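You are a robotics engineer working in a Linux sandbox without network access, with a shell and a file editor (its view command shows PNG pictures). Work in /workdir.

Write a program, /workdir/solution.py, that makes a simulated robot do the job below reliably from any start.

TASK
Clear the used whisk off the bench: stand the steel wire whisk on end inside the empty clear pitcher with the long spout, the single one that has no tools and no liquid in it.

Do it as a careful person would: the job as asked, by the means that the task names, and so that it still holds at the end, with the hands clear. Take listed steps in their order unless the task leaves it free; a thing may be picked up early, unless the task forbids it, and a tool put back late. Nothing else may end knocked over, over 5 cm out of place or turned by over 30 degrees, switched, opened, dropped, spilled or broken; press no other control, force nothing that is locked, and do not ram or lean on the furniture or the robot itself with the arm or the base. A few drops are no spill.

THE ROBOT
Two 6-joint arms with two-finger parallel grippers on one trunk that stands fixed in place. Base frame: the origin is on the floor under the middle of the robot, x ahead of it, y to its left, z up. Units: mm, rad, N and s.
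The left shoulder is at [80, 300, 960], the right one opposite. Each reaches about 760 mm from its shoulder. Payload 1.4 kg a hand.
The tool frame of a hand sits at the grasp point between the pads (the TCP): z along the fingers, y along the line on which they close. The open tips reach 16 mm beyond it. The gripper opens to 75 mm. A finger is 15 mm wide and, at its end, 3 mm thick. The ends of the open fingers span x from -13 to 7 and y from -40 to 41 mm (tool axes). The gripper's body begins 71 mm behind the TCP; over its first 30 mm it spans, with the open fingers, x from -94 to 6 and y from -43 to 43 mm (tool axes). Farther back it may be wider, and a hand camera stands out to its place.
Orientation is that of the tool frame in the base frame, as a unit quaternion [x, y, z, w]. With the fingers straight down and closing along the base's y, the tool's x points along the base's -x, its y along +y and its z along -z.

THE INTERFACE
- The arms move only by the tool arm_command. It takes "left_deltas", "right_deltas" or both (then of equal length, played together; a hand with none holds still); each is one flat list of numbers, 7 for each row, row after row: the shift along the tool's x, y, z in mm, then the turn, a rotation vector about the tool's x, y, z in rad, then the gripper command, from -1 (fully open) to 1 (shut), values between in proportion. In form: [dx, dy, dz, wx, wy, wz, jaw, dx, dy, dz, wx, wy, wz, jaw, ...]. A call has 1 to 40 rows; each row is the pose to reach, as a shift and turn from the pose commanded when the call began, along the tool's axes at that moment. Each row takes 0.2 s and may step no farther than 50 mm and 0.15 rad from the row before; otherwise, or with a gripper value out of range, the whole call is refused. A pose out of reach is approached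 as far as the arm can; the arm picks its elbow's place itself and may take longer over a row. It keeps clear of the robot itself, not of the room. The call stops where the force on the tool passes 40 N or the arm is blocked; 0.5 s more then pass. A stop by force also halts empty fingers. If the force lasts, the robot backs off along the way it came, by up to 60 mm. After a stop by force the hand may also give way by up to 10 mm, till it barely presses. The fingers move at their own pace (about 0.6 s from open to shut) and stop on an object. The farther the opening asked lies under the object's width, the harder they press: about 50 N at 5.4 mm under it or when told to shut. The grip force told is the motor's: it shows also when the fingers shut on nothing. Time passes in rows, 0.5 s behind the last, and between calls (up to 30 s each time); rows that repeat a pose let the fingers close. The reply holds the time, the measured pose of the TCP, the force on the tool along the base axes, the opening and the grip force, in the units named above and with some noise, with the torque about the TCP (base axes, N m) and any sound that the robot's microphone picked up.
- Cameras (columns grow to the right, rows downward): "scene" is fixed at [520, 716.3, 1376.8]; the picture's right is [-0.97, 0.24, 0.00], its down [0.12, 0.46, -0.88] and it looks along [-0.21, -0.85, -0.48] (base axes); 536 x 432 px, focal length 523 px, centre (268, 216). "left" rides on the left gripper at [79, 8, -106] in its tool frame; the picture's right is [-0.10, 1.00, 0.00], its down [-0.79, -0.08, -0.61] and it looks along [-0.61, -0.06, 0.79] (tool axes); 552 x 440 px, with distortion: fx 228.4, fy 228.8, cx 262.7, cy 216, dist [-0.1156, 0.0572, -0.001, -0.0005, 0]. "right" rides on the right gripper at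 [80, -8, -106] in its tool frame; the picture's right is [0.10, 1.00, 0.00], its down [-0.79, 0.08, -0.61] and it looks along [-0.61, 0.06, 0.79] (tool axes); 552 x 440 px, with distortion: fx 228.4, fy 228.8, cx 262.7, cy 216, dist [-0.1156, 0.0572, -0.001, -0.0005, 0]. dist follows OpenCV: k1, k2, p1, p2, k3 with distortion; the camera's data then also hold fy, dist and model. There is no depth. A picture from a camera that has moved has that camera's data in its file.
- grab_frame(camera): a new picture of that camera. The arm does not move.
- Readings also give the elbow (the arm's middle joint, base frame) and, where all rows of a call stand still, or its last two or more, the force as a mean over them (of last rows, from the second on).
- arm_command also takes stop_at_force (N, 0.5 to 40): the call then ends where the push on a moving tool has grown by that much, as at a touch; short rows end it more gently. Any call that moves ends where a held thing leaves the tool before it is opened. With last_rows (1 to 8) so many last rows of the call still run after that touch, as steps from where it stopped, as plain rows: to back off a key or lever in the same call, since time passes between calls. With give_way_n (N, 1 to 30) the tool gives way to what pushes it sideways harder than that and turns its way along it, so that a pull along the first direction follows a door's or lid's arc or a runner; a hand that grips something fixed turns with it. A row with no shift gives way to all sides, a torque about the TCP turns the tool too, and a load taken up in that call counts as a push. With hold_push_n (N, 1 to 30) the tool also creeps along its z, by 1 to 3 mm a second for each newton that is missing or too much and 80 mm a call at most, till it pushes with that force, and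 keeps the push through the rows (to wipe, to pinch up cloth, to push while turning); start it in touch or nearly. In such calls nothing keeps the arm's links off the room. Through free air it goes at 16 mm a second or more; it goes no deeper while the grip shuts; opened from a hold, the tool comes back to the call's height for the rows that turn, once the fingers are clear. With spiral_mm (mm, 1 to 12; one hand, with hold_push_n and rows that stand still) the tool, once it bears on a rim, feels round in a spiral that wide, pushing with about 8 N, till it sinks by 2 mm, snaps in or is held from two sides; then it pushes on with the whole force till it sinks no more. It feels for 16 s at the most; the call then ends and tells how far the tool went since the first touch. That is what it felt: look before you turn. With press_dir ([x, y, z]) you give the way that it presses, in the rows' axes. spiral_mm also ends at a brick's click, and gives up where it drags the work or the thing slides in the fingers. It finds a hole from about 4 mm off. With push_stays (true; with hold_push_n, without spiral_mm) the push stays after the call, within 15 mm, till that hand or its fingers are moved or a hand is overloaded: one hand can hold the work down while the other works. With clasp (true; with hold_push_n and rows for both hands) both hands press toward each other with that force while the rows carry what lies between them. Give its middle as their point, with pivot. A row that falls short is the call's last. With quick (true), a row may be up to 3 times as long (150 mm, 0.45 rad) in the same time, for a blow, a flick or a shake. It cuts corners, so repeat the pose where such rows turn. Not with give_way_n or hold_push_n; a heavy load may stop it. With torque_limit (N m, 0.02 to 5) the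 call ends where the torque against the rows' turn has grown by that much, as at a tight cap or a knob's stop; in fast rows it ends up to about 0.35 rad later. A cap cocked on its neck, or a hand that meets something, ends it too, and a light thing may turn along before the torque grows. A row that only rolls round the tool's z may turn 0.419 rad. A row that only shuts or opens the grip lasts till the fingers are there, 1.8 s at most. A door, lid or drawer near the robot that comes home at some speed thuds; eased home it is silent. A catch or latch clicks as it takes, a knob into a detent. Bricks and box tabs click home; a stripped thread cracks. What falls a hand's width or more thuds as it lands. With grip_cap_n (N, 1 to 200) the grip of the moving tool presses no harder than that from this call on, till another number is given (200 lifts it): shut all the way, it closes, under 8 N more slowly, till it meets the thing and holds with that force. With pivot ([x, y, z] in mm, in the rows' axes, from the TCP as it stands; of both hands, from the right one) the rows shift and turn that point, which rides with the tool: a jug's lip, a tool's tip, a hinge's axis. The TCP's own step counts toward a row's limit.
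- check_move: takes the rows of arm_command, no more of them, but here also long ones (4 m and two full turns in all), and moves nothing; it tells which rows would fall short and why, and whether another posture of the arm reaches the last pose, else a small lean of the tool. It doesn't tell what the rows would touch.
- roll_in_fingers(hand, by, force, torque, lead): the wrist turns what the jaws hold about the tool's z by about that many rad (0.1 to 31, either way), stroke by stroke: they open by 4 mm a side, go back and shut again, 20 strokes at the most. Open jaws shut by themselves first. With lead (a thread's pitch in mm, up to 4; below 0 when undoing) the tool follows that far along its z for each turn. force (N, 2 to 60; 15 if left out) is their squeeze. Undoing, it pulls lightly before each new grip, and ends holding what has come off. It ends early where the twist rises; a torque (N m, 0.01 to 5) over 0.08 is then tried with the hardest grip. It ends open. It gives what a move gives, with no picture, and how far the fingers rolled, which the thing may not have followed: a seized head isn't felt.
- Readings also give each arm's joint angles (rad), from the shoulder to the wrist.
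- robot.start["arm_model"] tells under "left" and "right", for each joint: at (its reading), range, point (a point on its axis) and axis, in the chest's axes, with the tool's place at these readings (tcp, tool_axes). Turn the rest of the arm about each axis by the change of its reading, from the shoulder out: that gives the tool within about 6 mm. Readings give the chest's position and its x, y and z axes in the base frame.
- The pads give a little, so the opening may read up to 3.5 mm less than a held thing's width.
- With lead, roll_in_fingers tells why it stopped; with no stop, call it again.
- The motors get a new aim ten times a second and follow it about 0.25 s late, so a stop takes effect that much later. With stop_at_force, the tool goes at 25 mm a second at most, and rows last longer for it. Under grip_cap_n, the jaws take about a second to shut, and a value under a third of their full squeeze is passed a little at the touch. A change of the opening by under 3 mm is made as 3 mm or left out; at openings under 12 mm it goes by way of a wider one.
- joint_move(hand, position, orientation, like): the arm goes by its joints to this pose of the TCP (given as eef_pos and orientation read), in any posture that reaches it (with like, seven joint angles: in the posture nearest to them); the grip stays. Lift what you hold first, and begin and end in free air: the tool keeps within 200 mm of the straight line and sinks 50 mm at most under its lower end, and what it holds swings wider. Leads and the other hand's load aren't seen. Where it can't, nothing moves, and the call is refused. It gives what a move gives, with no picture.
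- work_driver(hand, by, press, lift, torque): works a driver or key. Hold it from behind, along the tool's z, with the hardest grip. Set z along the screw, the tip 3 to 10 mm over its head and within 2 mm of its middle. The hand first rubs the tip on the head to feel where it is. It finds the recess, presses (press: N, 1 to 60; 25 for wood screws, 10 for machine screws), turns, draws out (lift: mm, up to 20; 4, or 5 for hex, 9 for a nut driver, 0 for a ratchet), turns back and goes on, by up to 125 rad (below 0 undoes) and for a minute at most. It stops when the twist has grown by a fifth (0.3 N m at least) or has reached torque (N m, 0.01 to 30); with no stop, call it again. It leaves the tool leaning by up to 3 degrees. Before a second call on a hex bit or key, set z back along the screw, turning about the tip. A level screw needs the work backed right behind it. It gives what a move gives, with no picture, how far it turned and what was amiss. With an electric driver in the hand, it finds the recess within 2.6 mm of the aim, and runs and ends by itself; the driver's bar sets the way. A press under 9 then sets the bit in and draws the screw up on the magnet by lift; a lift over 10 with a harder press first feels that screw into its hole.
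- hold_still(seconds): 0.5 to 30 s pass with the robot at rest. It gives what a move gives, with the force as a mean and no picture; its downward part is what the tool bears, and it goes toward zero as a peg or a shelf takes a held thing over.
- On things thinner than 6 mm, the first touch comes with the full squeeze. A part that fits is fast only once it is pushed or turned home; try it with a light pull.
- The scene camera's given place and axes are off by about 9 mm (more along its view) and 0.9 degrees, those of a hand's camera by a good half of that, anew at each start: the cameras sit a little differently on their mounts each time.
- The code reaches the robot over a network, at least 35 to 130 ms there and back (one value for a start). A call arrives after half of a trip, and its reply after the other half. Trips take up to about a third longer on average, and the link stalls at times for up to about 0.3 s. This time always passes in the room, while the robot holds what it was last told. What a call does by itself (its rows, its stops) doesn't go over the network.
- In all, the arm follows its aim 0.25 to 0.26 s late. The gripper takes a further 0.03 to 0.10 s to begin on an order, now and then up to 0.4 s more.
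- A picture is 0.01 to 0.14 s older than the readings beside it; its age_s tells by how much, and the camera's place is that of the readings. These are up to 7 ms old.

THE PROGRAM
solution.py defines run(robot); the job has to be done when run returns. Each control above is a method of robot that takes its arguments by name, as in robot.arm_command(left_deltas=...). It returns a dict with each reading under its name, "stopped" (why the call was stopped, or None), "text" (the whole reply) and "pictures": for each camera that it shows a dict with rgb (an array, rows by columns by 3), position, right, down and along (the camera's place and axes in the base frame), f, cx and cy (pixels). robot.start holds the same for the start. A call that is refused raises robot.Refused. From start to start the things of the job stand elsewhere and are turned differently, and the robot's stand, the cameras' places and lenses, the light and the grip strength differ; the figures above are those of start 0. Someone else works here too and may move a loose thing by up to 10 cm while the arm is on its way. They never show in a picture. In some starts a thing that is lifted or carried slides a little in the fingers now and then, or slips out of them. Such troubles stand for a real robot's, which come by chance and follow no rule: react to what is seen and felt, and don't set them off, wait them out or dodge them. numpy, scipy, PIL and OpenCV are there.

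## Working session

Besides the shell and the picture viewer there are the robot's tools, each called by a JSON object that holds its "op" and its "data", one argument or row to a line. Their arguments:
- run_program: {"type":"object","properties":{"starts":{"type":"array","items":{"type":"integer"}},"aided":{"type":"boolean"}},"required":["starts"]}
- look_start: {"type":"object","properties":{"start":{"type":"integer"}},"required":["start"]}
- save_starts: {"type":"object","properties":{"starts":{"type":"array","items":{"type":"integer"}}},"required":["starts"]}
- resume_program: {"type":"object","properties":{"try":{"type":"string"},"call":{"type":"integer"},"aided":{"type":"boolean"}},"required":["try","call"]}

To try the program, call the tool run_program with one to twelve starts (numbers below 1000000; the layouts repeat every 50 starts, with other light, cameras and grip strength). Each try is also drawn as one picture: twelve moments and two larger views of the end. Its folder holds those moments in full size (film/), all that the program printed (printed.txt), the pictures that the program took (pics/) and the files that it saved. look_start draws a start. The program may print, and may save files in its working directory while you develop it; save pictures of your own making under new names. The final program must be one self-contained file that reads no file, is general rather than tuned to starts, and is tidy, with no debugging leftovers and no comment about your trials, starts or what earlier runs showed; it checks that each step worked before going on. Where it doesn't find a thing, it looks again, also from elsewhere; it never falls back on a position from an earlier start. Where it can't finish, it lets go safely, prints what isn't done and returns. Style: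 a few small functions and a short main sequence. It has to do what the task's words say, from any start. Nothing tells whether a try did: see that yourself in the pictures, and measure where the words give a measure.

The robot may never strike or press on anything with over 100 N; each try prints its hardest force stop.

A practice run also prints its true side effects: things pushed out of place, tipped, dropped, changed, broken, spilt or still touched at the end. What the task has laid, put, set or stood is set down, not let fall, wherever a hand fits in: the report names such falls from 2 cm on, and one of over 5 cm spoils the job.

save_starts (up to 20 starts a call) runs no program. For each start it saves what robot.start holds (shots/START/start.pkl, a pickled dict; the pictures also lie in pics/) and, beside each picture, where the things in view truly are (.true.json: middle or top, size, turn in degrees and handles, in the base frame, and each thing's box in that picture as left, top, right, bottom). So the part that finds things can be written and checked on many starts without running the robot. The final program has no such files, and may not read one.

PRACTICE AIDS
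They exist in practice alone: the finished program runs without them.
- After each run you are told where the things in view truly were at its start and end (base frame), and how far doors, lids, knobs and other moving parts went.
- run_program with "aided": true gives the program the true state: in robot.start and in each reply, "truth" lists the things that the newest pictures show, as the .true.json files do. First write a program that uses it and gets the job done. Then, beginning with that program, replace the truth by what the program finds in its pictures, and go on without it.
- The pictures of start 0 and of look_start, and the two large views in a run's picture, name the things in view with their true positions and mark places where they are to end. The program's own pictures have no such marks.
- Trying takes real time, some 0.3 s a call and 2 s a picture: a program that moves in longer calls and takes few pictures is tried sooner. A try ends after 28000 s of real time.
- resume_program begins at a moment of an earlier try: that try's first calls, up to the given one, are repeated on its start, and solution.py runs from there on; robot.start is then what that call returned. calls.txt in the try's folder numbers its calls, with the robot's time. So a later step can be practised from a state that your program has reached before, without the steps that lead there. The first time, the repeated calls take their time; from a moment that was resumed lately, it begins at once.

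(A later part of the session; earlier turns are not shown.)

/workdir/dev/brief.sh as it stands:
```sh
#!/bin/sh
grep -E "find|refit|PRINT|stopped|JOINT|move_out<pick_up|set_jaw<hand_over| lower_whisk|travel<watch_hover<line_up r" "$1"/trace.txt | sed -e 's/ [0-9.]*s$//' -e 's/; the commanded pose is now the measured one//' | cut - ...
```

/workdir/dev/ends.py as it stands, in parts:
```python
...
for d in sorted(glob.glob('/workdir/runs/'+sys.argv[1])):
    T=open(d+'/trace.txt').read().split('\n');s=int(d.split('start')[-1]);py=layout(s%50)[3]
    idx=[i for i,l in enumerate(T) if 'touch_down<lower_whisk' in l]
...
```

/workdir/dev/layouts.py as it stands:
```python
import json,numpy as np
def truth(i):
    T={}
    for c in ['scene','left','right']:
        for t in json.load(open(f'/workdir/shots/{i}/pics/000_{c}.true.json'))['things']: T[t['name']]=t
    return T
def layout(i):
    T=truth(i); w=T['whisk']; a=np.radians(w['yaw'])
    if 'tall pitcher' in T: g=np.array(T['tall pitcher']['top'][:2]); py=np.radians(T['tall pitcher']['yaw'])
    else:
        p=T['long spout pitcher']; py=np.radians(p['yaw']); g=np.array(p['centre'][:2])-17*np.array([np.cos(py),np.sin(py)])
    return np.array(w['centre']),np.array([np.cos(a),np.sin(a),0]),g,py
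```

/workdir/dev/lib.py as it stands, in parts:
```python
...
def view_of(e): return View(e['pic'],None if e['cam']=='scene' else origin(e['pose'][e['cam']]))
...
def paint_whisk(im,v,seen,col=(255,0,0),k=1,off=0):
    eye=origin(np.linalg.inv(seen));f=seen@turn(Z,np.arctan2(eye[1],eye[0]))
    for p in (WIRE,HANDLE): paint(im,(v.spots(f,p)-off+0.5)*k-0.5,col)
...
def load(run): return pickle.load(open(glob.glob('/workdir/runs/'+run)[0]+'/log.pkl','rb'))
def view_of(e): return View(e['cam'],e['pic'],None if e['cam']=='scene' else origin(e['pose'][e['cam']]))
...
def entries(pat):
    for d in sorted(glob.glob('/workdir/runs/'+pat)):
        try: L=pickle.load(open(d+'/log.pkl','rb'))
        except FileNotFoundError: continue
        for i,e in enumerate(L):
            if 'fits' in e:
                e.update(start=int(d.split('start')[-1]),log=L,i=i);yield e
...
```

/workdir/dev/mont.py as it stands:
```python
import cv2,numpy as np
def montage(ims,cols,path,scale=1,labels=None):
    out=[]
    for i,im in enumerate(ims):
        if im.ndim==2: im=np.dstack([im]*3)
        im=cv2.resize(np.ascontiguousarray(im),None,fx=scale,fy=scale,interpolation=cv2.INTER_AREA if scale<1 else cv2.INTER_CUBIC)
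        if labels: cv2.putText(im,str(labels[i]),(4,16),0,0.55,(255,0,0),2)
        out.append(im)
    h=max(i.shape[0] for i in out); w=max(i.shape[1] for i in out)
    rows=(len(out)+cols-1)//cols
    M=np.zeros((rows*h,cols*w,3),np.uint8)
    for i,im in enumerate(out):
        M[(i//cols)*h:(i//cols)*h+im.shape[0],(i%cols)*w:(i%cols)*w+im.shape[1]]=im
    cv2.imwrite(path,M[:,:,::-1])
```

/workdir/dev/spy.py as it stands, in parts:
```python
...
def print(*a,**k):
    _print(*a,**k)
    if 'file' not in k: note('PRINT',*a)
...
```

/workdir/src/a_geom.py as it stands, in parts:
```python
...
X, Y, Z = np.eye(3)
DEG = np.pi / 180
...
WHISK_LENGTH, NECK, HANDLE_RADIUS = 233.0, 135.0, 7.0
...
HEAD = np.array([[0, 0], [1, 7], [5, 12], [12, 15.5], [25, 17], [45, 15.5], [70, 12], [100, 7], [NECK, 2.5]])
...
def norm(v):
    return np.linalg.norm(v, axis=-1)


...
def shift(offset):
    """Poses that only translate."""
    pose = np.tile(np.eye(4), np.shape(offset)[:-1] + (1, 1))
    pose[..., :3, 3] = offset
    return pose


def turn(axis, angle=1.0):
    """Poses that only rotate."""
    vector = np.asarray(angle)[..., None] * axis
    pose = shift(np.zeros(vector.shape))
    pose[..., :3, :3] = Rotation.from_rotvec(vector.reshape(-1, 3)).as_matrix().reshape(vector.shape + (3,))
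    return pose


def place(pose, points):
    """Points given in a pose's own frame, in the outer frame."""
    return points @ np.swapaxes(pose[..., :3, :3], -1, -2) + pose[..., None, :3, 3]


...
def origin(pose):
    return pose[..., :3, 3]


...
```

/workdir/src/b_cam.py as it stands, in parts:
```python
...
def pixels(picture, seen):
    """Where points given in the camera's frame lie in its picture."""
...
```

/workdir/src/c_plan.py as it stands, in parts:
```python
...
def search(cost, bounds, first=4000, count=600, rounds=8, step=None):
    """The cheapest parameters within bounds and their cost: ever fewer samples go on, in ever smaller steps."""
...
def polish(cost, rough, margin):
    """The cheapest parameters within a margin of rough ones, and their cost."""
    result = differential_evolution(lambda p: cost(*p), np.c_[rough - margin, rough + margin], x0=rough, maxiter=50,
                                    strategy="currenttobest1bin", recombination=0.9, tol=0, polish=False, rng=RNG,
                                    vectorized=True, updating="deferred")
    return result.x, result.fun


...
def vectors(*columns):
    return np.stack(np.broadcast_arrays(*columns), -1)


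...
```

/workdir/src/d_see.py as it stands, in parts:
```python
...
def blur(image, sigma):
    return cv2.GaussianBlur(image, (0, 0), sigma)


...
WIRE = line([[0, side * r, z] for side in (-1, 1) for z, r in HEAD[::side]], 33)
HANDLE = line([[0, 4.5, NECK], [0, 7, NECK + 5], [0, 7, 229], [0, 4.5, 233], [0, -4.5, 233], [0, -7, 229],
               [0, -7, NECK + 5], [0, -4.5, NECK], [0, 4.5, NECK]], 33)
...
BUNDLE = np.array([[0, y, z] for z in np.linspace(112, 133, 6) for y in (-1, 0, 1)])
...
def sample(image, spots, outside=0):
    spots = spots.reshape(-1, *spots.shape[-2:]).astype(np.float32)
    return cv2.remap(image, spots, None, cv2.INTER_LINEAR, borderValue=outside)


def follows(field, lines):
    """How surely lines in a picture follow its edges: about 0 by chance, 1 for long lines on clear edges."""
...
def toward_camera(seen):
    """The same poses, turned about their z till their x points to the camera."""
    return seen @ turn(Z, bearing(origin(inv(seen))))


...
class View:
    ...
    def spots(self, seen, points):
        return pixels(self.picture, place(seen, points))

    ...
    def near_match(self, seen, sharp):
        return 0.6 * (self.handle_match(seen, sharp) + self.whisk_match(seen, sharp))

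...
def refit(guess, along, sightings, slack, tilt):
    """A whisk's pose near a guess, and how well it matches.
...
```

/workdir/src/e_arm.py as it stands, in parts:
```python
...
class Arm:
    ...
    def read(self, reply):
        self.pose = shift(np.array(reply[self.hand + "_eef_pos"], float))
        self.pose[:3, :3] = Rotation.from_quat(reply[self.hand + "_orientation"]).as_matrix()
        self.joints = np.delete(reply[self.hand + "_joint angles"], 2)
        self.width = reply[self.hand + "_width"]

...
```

View /workdir/view/a.png

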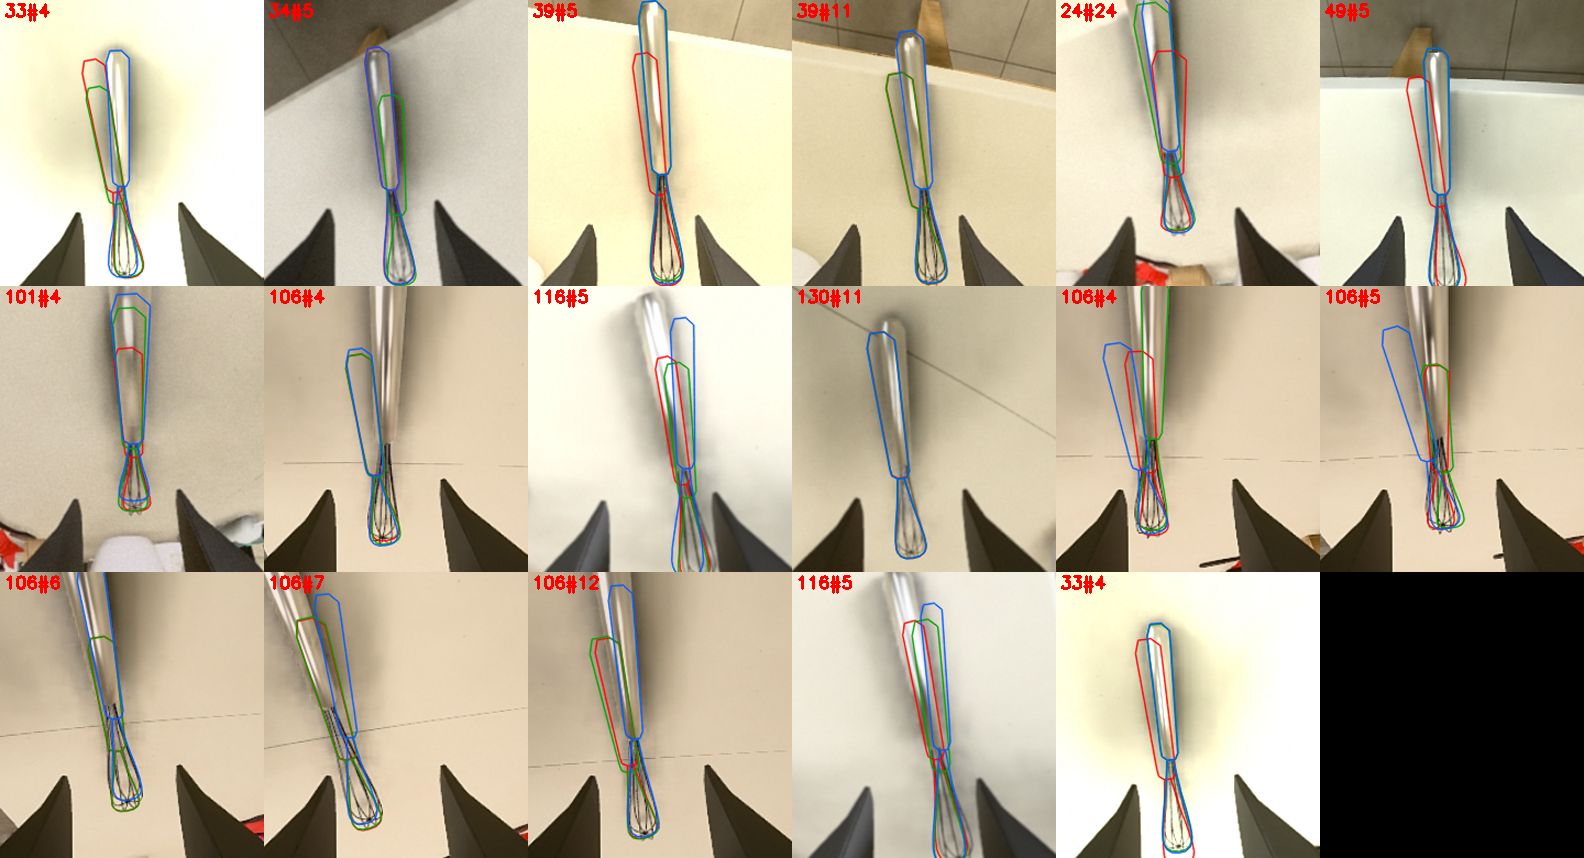

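```bash
cd /workdir; cat > dev/t_aim4.py <<'EOF'
exec(open('/workdir/dev/lib.py').read())
want_=set(sys.argv[2].split(',')) if len(sys.argv)>2 else None
ims=[];lab=[]
HP=np.array([[0,y,z] for z in np.linspace(139,160,6) for y in (-3,0,3)])
def mk(v,k):
    def m(seen,sharp):
        f=toward_camera(seen)
        b=np.minimum(sample(v.darkness,v.spots(f,BUNDLE)),0.5).mean(-1)
        h=np.minimum(sample(v.darkness,v.spots(f,HP)),0.5).mean(-1)
        return v.near_match(seen,sharp)+k*(b-h)
    return m
def refit2(guess, along, sightings, slack, tilt,N):
    def poses(x, y, z, about_x, about_y):
        return guess @ shift(vectors(x, y, z + along)) @ turn(vectors(about_x, about_y, 0)) @ shift(-along * Z)
    def cost(sharp, *parameters):
        return (0.01 * norm(vectors(*parameters) / doubt) ** 2 - sum(match(frame @ poses(*parameters), sharp) for match, frame in sightings))
    doubt = np.array([slack] * 3 + [tilt] * 2)
    R=[]
    for _ in range(N):
        rough, _ = search(lambda *p: cost(False, *p), np.c_[-3 * doubt, 3 * doubt], 16000, 1500, 10, doubt / 6)
        R.append(polish(lambda *p: cost(True, *p), rough, doubt))
    found,price=min(R,key=lambda r:r[1])
    return poses(*found), -price,np.sort([-r[1] for r in R])[::-1]
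for e in entries(sys.argv[1]):
    if not e['tag'].startswith('aim_at_handle'): continue
    if want_ and '%d#%d'%(e['start'],e['i']) not in want_: continue
    f=[x for x in e['fits'] if x[0]=='refit'][0]
    name,guess,along,T,slack,tilt=f[4]
    if name!='near_match': continue
    v=view_of(e);im=e['pic']['rgb'].copy();out=[]
    for col,m,sl,ti in [((255,0,0),v.near_match,16,6),((0,90,255),mk(v,.6),16,6)]:
        W,s,S=refit2(guess,along,[(m,T)],sl,ti*DEG,8);paint_whisk(im,v,T@W,col);d=inv(guess)@W
        out.append('%s %s %s'%(S.round(2)[::2],(place(d,along*Z[None])[0]-along*Z).round(),np.degrees(d[:2,2]).round()))
    print(e['start'],e['i'],' | '.join(out))
    ims.append(im[0:260,150:390]);lab.append('%d#%d'%(e['start'],e['i']))
montage(ims,6,'/workdir/view/a.png',1.1,lab)
EOF
time python dev/t_aim4.py '01[6-7]*' '106#4,106#5,106#6,106#7,106#12,101#4,116#5,33#4,130#11'
```

```text
101 4 [0.62 0.59 0.59 0.59] [-3.  7. 10.] [4. 2.] | [0.84 0.84 0.84 0.84] [ 7.  8. 25.] [4. 2.]
106 4 [0.48 0.48 0.48 0.47] [ 7. -6. -7.] [0. 1.] | [0.6 0.6 0.6 0.6] [ 4. -6. -6.] [-1.  3.]
116 5 [0.48 0.48 0.48 0.48] [-10.   4. -13.] [-1. -6.] | [0.51 0.51 0.51 0.51] [-5. 10.  7.] [-3. -1.]
130 11 [0.64 0.64 0.64 0.64] [ 14. -11.   6.] [7. 1.] | [0.69 0.69 0.69 0.69] [ 14. -11.   6.] [6. 1.]
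106 4 [0.51 0.5  0.42 0.41] [-17.  -7.   7.] [-7. 13.] | [0.54 0.54 0.54 0.54] [ -1. -25.  -1.] [-3.  6.]
106 5 [0.49 0.49 0.49 0.49] [ -5.   3. -18.] [1. 5.] | [0.6 0.6 0.6 0.6] [-4. -6.  3.] [-3. -2.]
106 6 [0.63 0.63 0.63 0.53] [-2. 15.  3.] [-5.  1.] | [0.66 0.61 0.6  0.6 ] [-4. 16. 11.] [-5.  1.]
106 7 [0.45 0.45 0.45 0.45] [  5. -24.  11.] [ 6. -0.] | [0.55 0.51 0.51 0.51] [ -4. -14.   1.] [6. 1.]
106 12 [0.51 0.51 0.51 0.49] [  1. -12.  -6.] [-0.  2.] | [0.7 0.6 0.6 0.6] [-12.  -1.  10.] [-8.  6.]
116 5 [0.48 0.48 0.48 0.48] [-8. -2. -2.] [-2. -8.] | [0.5 0.5 0.5 0.5] [-9.  5.  7.] [-7. -5.]
33 4 [0.64 0.64 0.63 0.55] [-7. -8. -2.] [-1.  3.] | [0.74 0.74 0.74 0.74] [-7. -8. -3.] [0. 3.]
real	2m7.149s
user	2m0.561s
sys	0m4.626s
```

View /workdir/view/a.png

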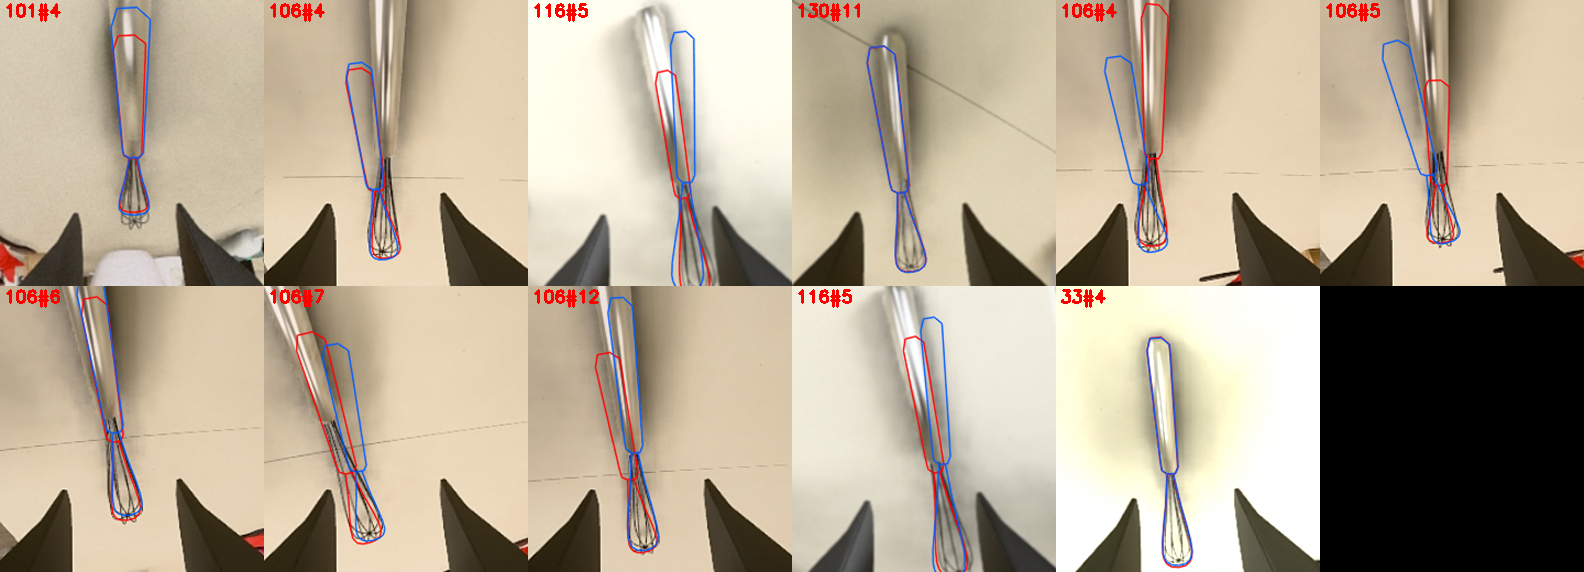

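```bash
cd /workdir; cat > dev/t_aim5.py <<'EOF'
exec(open('/workdir/dev/lib.py').read())
want_=set(sys.argv[2].split(',')) if len(sys.argv)>2 else None
ims=[];lab=[]
HP=np.array([[0,y,z] for z in np.linspace(139,160,6) for y in (-3,0,3)])
class Clip(View):
    def spots(self,seen,points): return np.maximum(pixels(self.picture,place(seen,points)),1)
def mk(v,k,kh):
    def m(seen,sharp):
        f=toward_camera(seen)
        b=np.minimum(sample(v.darkness,v.spots(f,BUNDLE)),0.5).mean(-1)
        h=np.minimum(sample(v.darkness,v.spots(f,HP)),0.5).mean(-1)
        return v.near_match(seen,sharp)+k*b-kh*h
    return m
for e in entries(sys.argv[1]):
    if not e['tag'].startswith('aim_at_handle'): continue
    if want_ and '%d#%d'%(e['start'],e['i']) not in want_: continue
    f=[x for x in e['fits'] if x[0]=='refit'][0]
    name,guess,along,T,slack,tilt=f[4]
    if name!='near_match': continue
    v0=view_of(e);v=Clip(e['cam'],e['pic'],origin(e['pose'][e['cam']]));im=e['pic']['rgb'].copy();out=[]
    for col,m,sl,ti in [((255,0,0),v.near_match,15,5),((0,170,0),mk(v,.6,0),15,5),((0,90,255),mk(v,.6,.6),15,5)]:
        W,s=refit(guess,along,[(m,T)],sl,ti*DEG);paint_whisk(im,v0,T@W,col);d=inv(guess)@W
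        out.append('%.2f %s %s'%(s,(place(d,along*Z[None])[0]-along*Z).round(),np.degrees(d[:2,2]).round()))
    print(e['start'],e['i'],' | '.join(out))
    ims.append(im[0:260,150:390]);lab.append('%d#%d'%(e['start'],e['i']))
montage(ims,6,'/workdir/view/a.png',1.1,lab)
EOF
python dev/t_aim5.py '01[2-7]*' '106#4,106#5,106#6,106#7,106#12,101#4,116#5,39#5,39#11,24#24,49#5,33#4,34#5,130#11'
```

```text
33 4 0.49 [ -7. -10. -18.] [ 5. -1.] | 0.90 [-7. -2. -4.] [2. 5.] | 0.76 [-7. -2. -5.] [2. 5.]
34 5 0.54 [ 14.   4. -19.] [11.  1.] | 0.82 [13.  4. -8.] [7. 2.] | 0.85 [ 2. -1.  1.] [ 2. -0.]
39 5 0.58 [ 6.  1. -2.] [2. 0.] | 0.88 [ 6.  1. -2.] [2. 0.] | 0.89 [ 9.  6. 18.] [-2.  2.]
39 11 0.70 [13.  3.  7.] [-1. -0.] | 0.88 [21. -1. -6.] [ 5. -1.] | 0.95 [12.  2.  7.] [-1. -0.]
24 24 0.53 [15. -4. 13.] [1. 5.] | 1.02 [ 2. -6. 26.] [2. 3.] | 0.87 [10. -5. 42.] [-5.  2.]
49 5 0.51 [  9.  -8. -11.] [ 2. -1.] | 0.78 [  9.  -8. -11.] [2. 2.] | 0.67 [-6. -9. -8.] [-1. -0.]
101 4 0.76 [11.  9. 33.] [1. 2.] | 1.02 [11.  9. 33.] [0. 2.] | 0.88 [11.  9. 33.] [0. 2.]
106 4 0.48 [ 7. -6. -6.] [0. 1.] | 0.74 [ 5. -6. -6.] [-1.  2.] | 0.60 [ 4. -6. -6.] [-1.  3.]
116 5 0.47 [-10.   4. -13.] [-1. -6.] | 0.64 [-5. 11.  6.] [-2. -1.] | 0.50 [-5. 11.  7.] [-2. -1.]
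130 11 0.64 [ 12. -11.   6.] [6. 1.] | 0.84 [ 12. -11.   6.] [6. 1.] | 0.68 [ 13. -11.   6.] [6. 1.]
106 4 0.40 [ -1. -18.  -2.] [-2.  8.] | 0.76 [-20.  -6.   8.] [-2. 12.] | 0.54 [ -2. -21.  16.] [-4.  4.]
106 5 0.52 [-5.  6.  0.] [-2.  3.] | 0.90 [-13.   9.  13.] [-8.  6.] | 0.60 [-4. -6.  3.] [-3. -2.]
106 6 0.67 [-1. 15.  7.] [-6.  1.] | 0.89 [-7. 16.  9.] [-2.  0.] | 0.71 [-6. 16. 25.] [-3.  1.]
106 7 0.50 [ -8. -24.  27.] [ 0. -2.] | 0.79 [-24. -22.  26.] [-6. -2.] | 0.52 [-24. -13.   9.] [-1.  5.]
106 12 0.50 [  2. -12.  -5.] [-0.  2.] | 0.78 [  1. -12.  -6.] [-0.  2.] | 0.67 [-11.  -1.  11.] [-5.  5.]
116 5 0.47 [-8. -2. -2.] [-2. -8.] | 0.67 [ -1.  12. -16.] [ 5. -4.] | 0.49 [-6.  6.  9.] [-5. -4.]
33 4 0.54 [ 15. -12.  -8.] [9. 1.] | 0.90 [-7. -8. -3.] [1. 3.] | 0.74 [-7. -8. -3.] [0. 3.]
```

View /workdir/view/a.png

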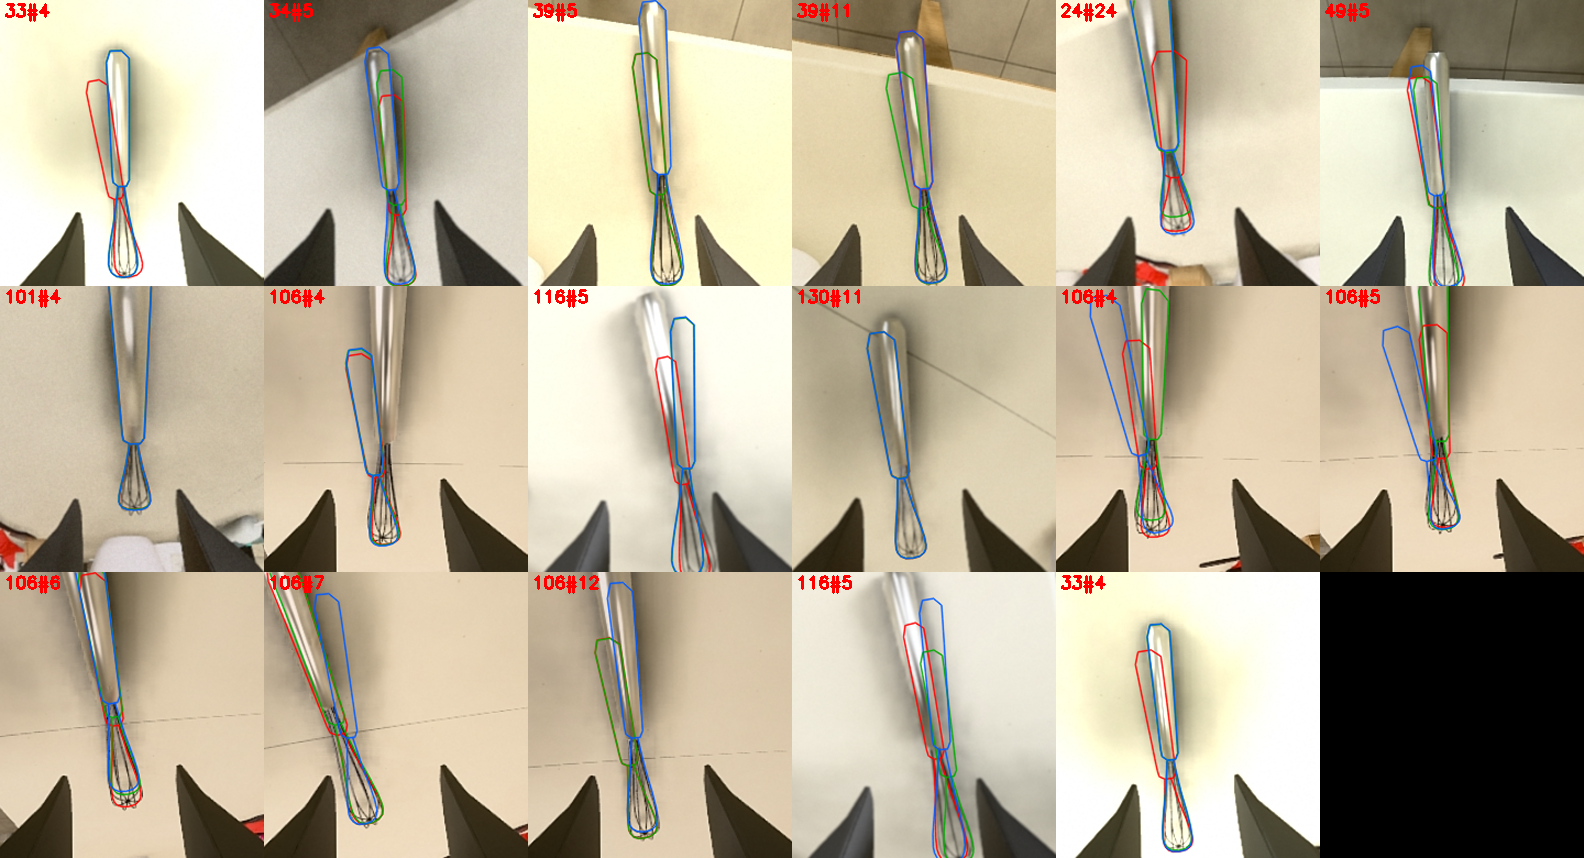

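```bash
cd /workdir; cat > dev/t_aim6.py <<'EOF'
exec(open('/workdir/dev/lib.py').read())
want_=set(sys.argv[2].split(',')) if sys.argv[2]!='all' else None
ims=[];lab=[]
zs=np.linspace(85,229,19)
rad=lambda z: np.interp(z,*HEAD.T) if z<NECK else 7.
CORE=np.array([[0,k*rad(z),z] for z in zs for k in (-.8,-.3,.3,.8)])
OUT=np.array([[0,s*(rad(z)+d),z] for z in zs for s in(-1,1) for d in (4.5,9)]+[[0,y,z] for y in(-5,0,5) for z in (239,244,250)])
HP=np.array([[0,y,z] for z in np.linspace(139,160,6) for y in (-3,0,3)])
def busy(rgb):
    g=np.log(rgb.astype(np.float32).mean(2)+20)
    d=blur(np.abs(blur(g,1)-blur(g,2.2)),1.5)
    return d/(d+3*np.percentile(d,25)+0.002)
def mk(v,kb,kd,kw):
    B=busy(v.rgb)
    def m(seen,sharp):
        f=toward_camera(seen)
        sp=lambda p: np.maximum(v.spots(f,p),1)
        b=np.minimum(sample(v.darkness,sp(BUNDLE)),0.5).mean(-1)
        h=np.minimum(sample(v.darkness,sp(HP)),0.5).mean(-1)
        c=sample(B,sp(CORE)).mean(-1)-sample(B,sp(OUT)).mean(-1)
        return kb*c+kd*(b-h)+follows(v.edges[sharp],[sp(p) for p in (HANDLE,WIRE)])*kw
    return m
for e in entries(sys.argv[1]):
    if not e['tag'].startswith('aim_at_handle'): continue
    if want_ and '%d#%d'%(e['start'],e['i']) not in want_: continue
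    f=[x for x in e['fits'] if x[0]=='refit'][0]
    name,guess,along,T,slack,tilt=f[4]
    v=view_of(e);im=e['pic']['rgb'].copy();out=[]
    if len(sys.argv)>3: im=np.dstack([255*busy(v.rgb)]*3).astype(np.uint8)
    for col,m,sl,ti in [((255,0,0),mk(v,1,.3,.8),15,5),((0,90,255),mk(v,1.5,.5,.5),15,5)]:
        W,s=refit(guess,along,[(m,T)],sl,ti*DEG);paint_whisk(im,v,T@W,col);d=inv(guess)@W
        out.append('%.2f %s %s'%(s,(place(d,along*Z[None])[0]-along*Z).round(),np.degrees(d[:2,2]).round()))
    print(e['start'],e['i'],' | '.join(out))
    ims.append(im[0:260,150:390]);lab.append('%d#%d'%(e['start'],e['i']))
montage(ims,6,'/workdir/view/a.png',1.1,lab)
EOF
python dev/t_aim6.py '01[2-7]*' '106#4,106#5,106#6,106#7,106#12,101#4,116#5,39#5,39#11,24#24,49#5,33#4,34#5,130#11'
```

```text
33 4 0.82 [-3. -2. -2.] [1. 4.] | 0.87 [-2. -2. -1.] [2. 4.]
34 5 0.96 [ 1. -1.  1.] [ 2. -0.] | 1.03 [12. -0.  8.] [ 4. -0.]
39 5 0.84 [ 8.  6. 18.] [-3.  2.] | 0.92 [ 9.  6. 18.] [0. 2.]
39 11 0.93 [12.  2.  7.] [-1. -0.] | 1.01 [14.  3.  8.] [1. 0.]
24 24 0.83 [10. -5. 42.] [-5.  2.] | 0.89 [10. -5. 41.] [-4.  2.]
49 5 0.89 [ 7. -2.  2.] [-1.  4.] | 0.97 [ 9. -2.  3.] [-0.  4.]
101 4 0.83 [10.  9. 31.] [2. 2.] | 0.87 [10.  9. 32.] [2. 2.]
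106 4 0.81 [24.  3. 44.] [-1.  7.] | 0.88 [24.  3. 45.] [-1.  7.]
116 5 0.67 [26. 16. 23.] [ 3. -7.] | 0.72 [27. 16. 23.] [ 4. -7.]
130 11 0.75 [-11.  -7.   5.] [-2.  3.] | 0.81 [ 3. -5. 12.] [2. 4.]
106 4 0.78 [ 20. -11.  52.] [ 2. 11.] | 0.86 [ 20. -11.  52.] [ 2. 10.]
106 5 0.83 [20.  1. 52.] [2. 3.] | 0.91 [20.  1. 52.] [3. 3.]
106 6 0.69 [16. 10. 46.] [-0. -0.] | 0.76 [17. 10. 46.] [-0. -0.]
106 7 0.67 [-32. -22.  36.] [-2. -1.] | 0.72 [-28. -23.  38.] [-0. -1.]
106 12 0.84 [ 8. -6. 26.] [-0.  4.] | 0.86 [ 9. -6. 26.] [0. 4.]
116 5 0.74 [27. 11. 27.] [ 4. -7.] | 0.70 [52. 23. 41.] [ 9. -4.]
33 4 0.82 [-7. -8. -2.] [0. 3.] | 0.85 [-1. -8.  1.] [1. 3.]
```

View /workdir/view/a.png

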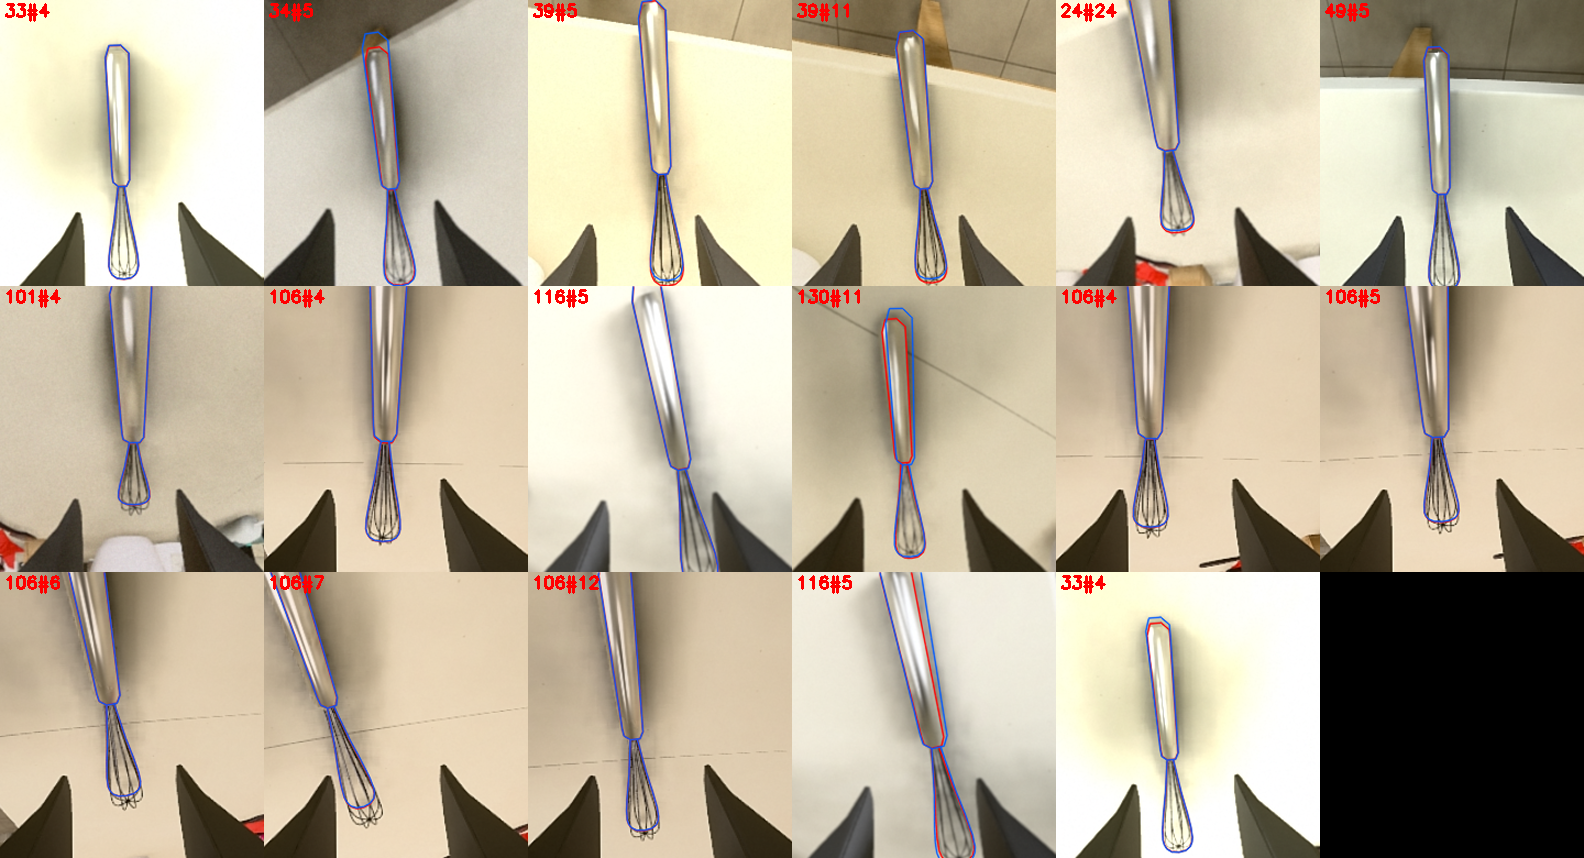

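```bash
cd /workdir; cat > dev/t_aim7.py <<'EOF'
exec(open('/workdir/dev/lib.py').read())
import re
src=open('/workdir/dev/t_aim6.py').read();exec(src[src.index('zs='):src.index('for e in entries')])
def refit(guess, along, sightings, slack, tilt):
    def poses(x, y, z, about_x, about_y):
        return guess @ shift(vectors(x, y, z + along)) @ turn(vectors(about_x, about_y, 0)) @ shift(-along * Z)
    def cost(sharp, *parameters):
        return (0.01 * norm(vectors(*parameters) / doubt) ** 2 - sum(match(frame @ poses(*parameters), sharp) for match, frame in sightings))
    doubt = np.r_[slack, tilt, tilt]
    rough, _ = search(lambda *p: cost(False, *p), np.c_[-3 * doubt, 3 * doubt], 8000, 1500, 10, doubt / 6)
    found, price = polish(lambda *p: cost(True, *p), rough, doubt)
    return poses(*found), -price
R=[];ims=[];lab=[]
for d in sorted(glob.glob('/workdir/runs/01[2-7]*')):
    try: L=load(d.split('/')[-1]);T=open(d+'/trace.txt').read().split('\n')
    except Exception: continue
    last=None;n=0
    for l in T:
        m=re.search(r'refit aim_at_handle \w+ \[(\d+)\]',l)
        if m: last=int(m.group(1))
        if ' move_out<pick_up' in l and last is not None and n<2:
            g=re.findall(r'\[([^\[\]]*)\]',l.split(')')[-1])
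            if len(g)<2: continue
            err=np.array(g[0].split(),float);e=L[last];last=None;n+=1
            f=[x for x in e['fits'] if x[0]=='refit'][0];name,guess,along,Tc,_,_=f[4]
            old=inv(Tc)@f[1];v=view_of(e);row=[err[2]];im=e['pic']['rgb'].copy();sc=[]
            for col,m,sl in [((255,0,0),mk(v,1,.3,.8),(15,15,15)),((0,90,255),mk(v,1,.3,.8),(6,15,15))]:
                W,s=refit(guess,along,[(m,Tc)],sl,5*DEG);paint_whisk(im,v,Tc@W,col);sc.append(s)
                row.append(err[2]-(place(inv(old)@W,along*Z[None])[0,2]-along))
            R.append(row+[name=='near_match']+sc);ims.append(im[0:280,150:390]);lab.append(d.split('start')[-1]+' %.2f'%s)
R=np.array(R,float)
for side in (1,0):
    r=R[R[:,3]==side];print('side',side,len(r),'mean',r[:,:3].mean(0),'std',r[:,:3].std(0),'min',r[:,:3].min(0),'max',r[:,:3].max(0),'score min',r[:,4:].min(0))
montage(ims,12,'/workdir/view/a.png',0.55,lab)
EOF
time python dev/t_aim7.py
```

```text
side 1 45 mean [6.489 0.395 1.739] std [12.339  9.365  7.72 ] min [-14.    -33.775 -19.935] max [37.    25.283 25.12 ] score min [0.599 0.558]
side 0 16 mean [-1.438  1.631 -7.952] std [12.324 12.717  9.761] min [-20.    -16.603 -22.738] max [36.    23.874 12.874] score min [0.68 0.78]
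real	0m53.679s
user	0m52.654s
sys	0m0.390s
```

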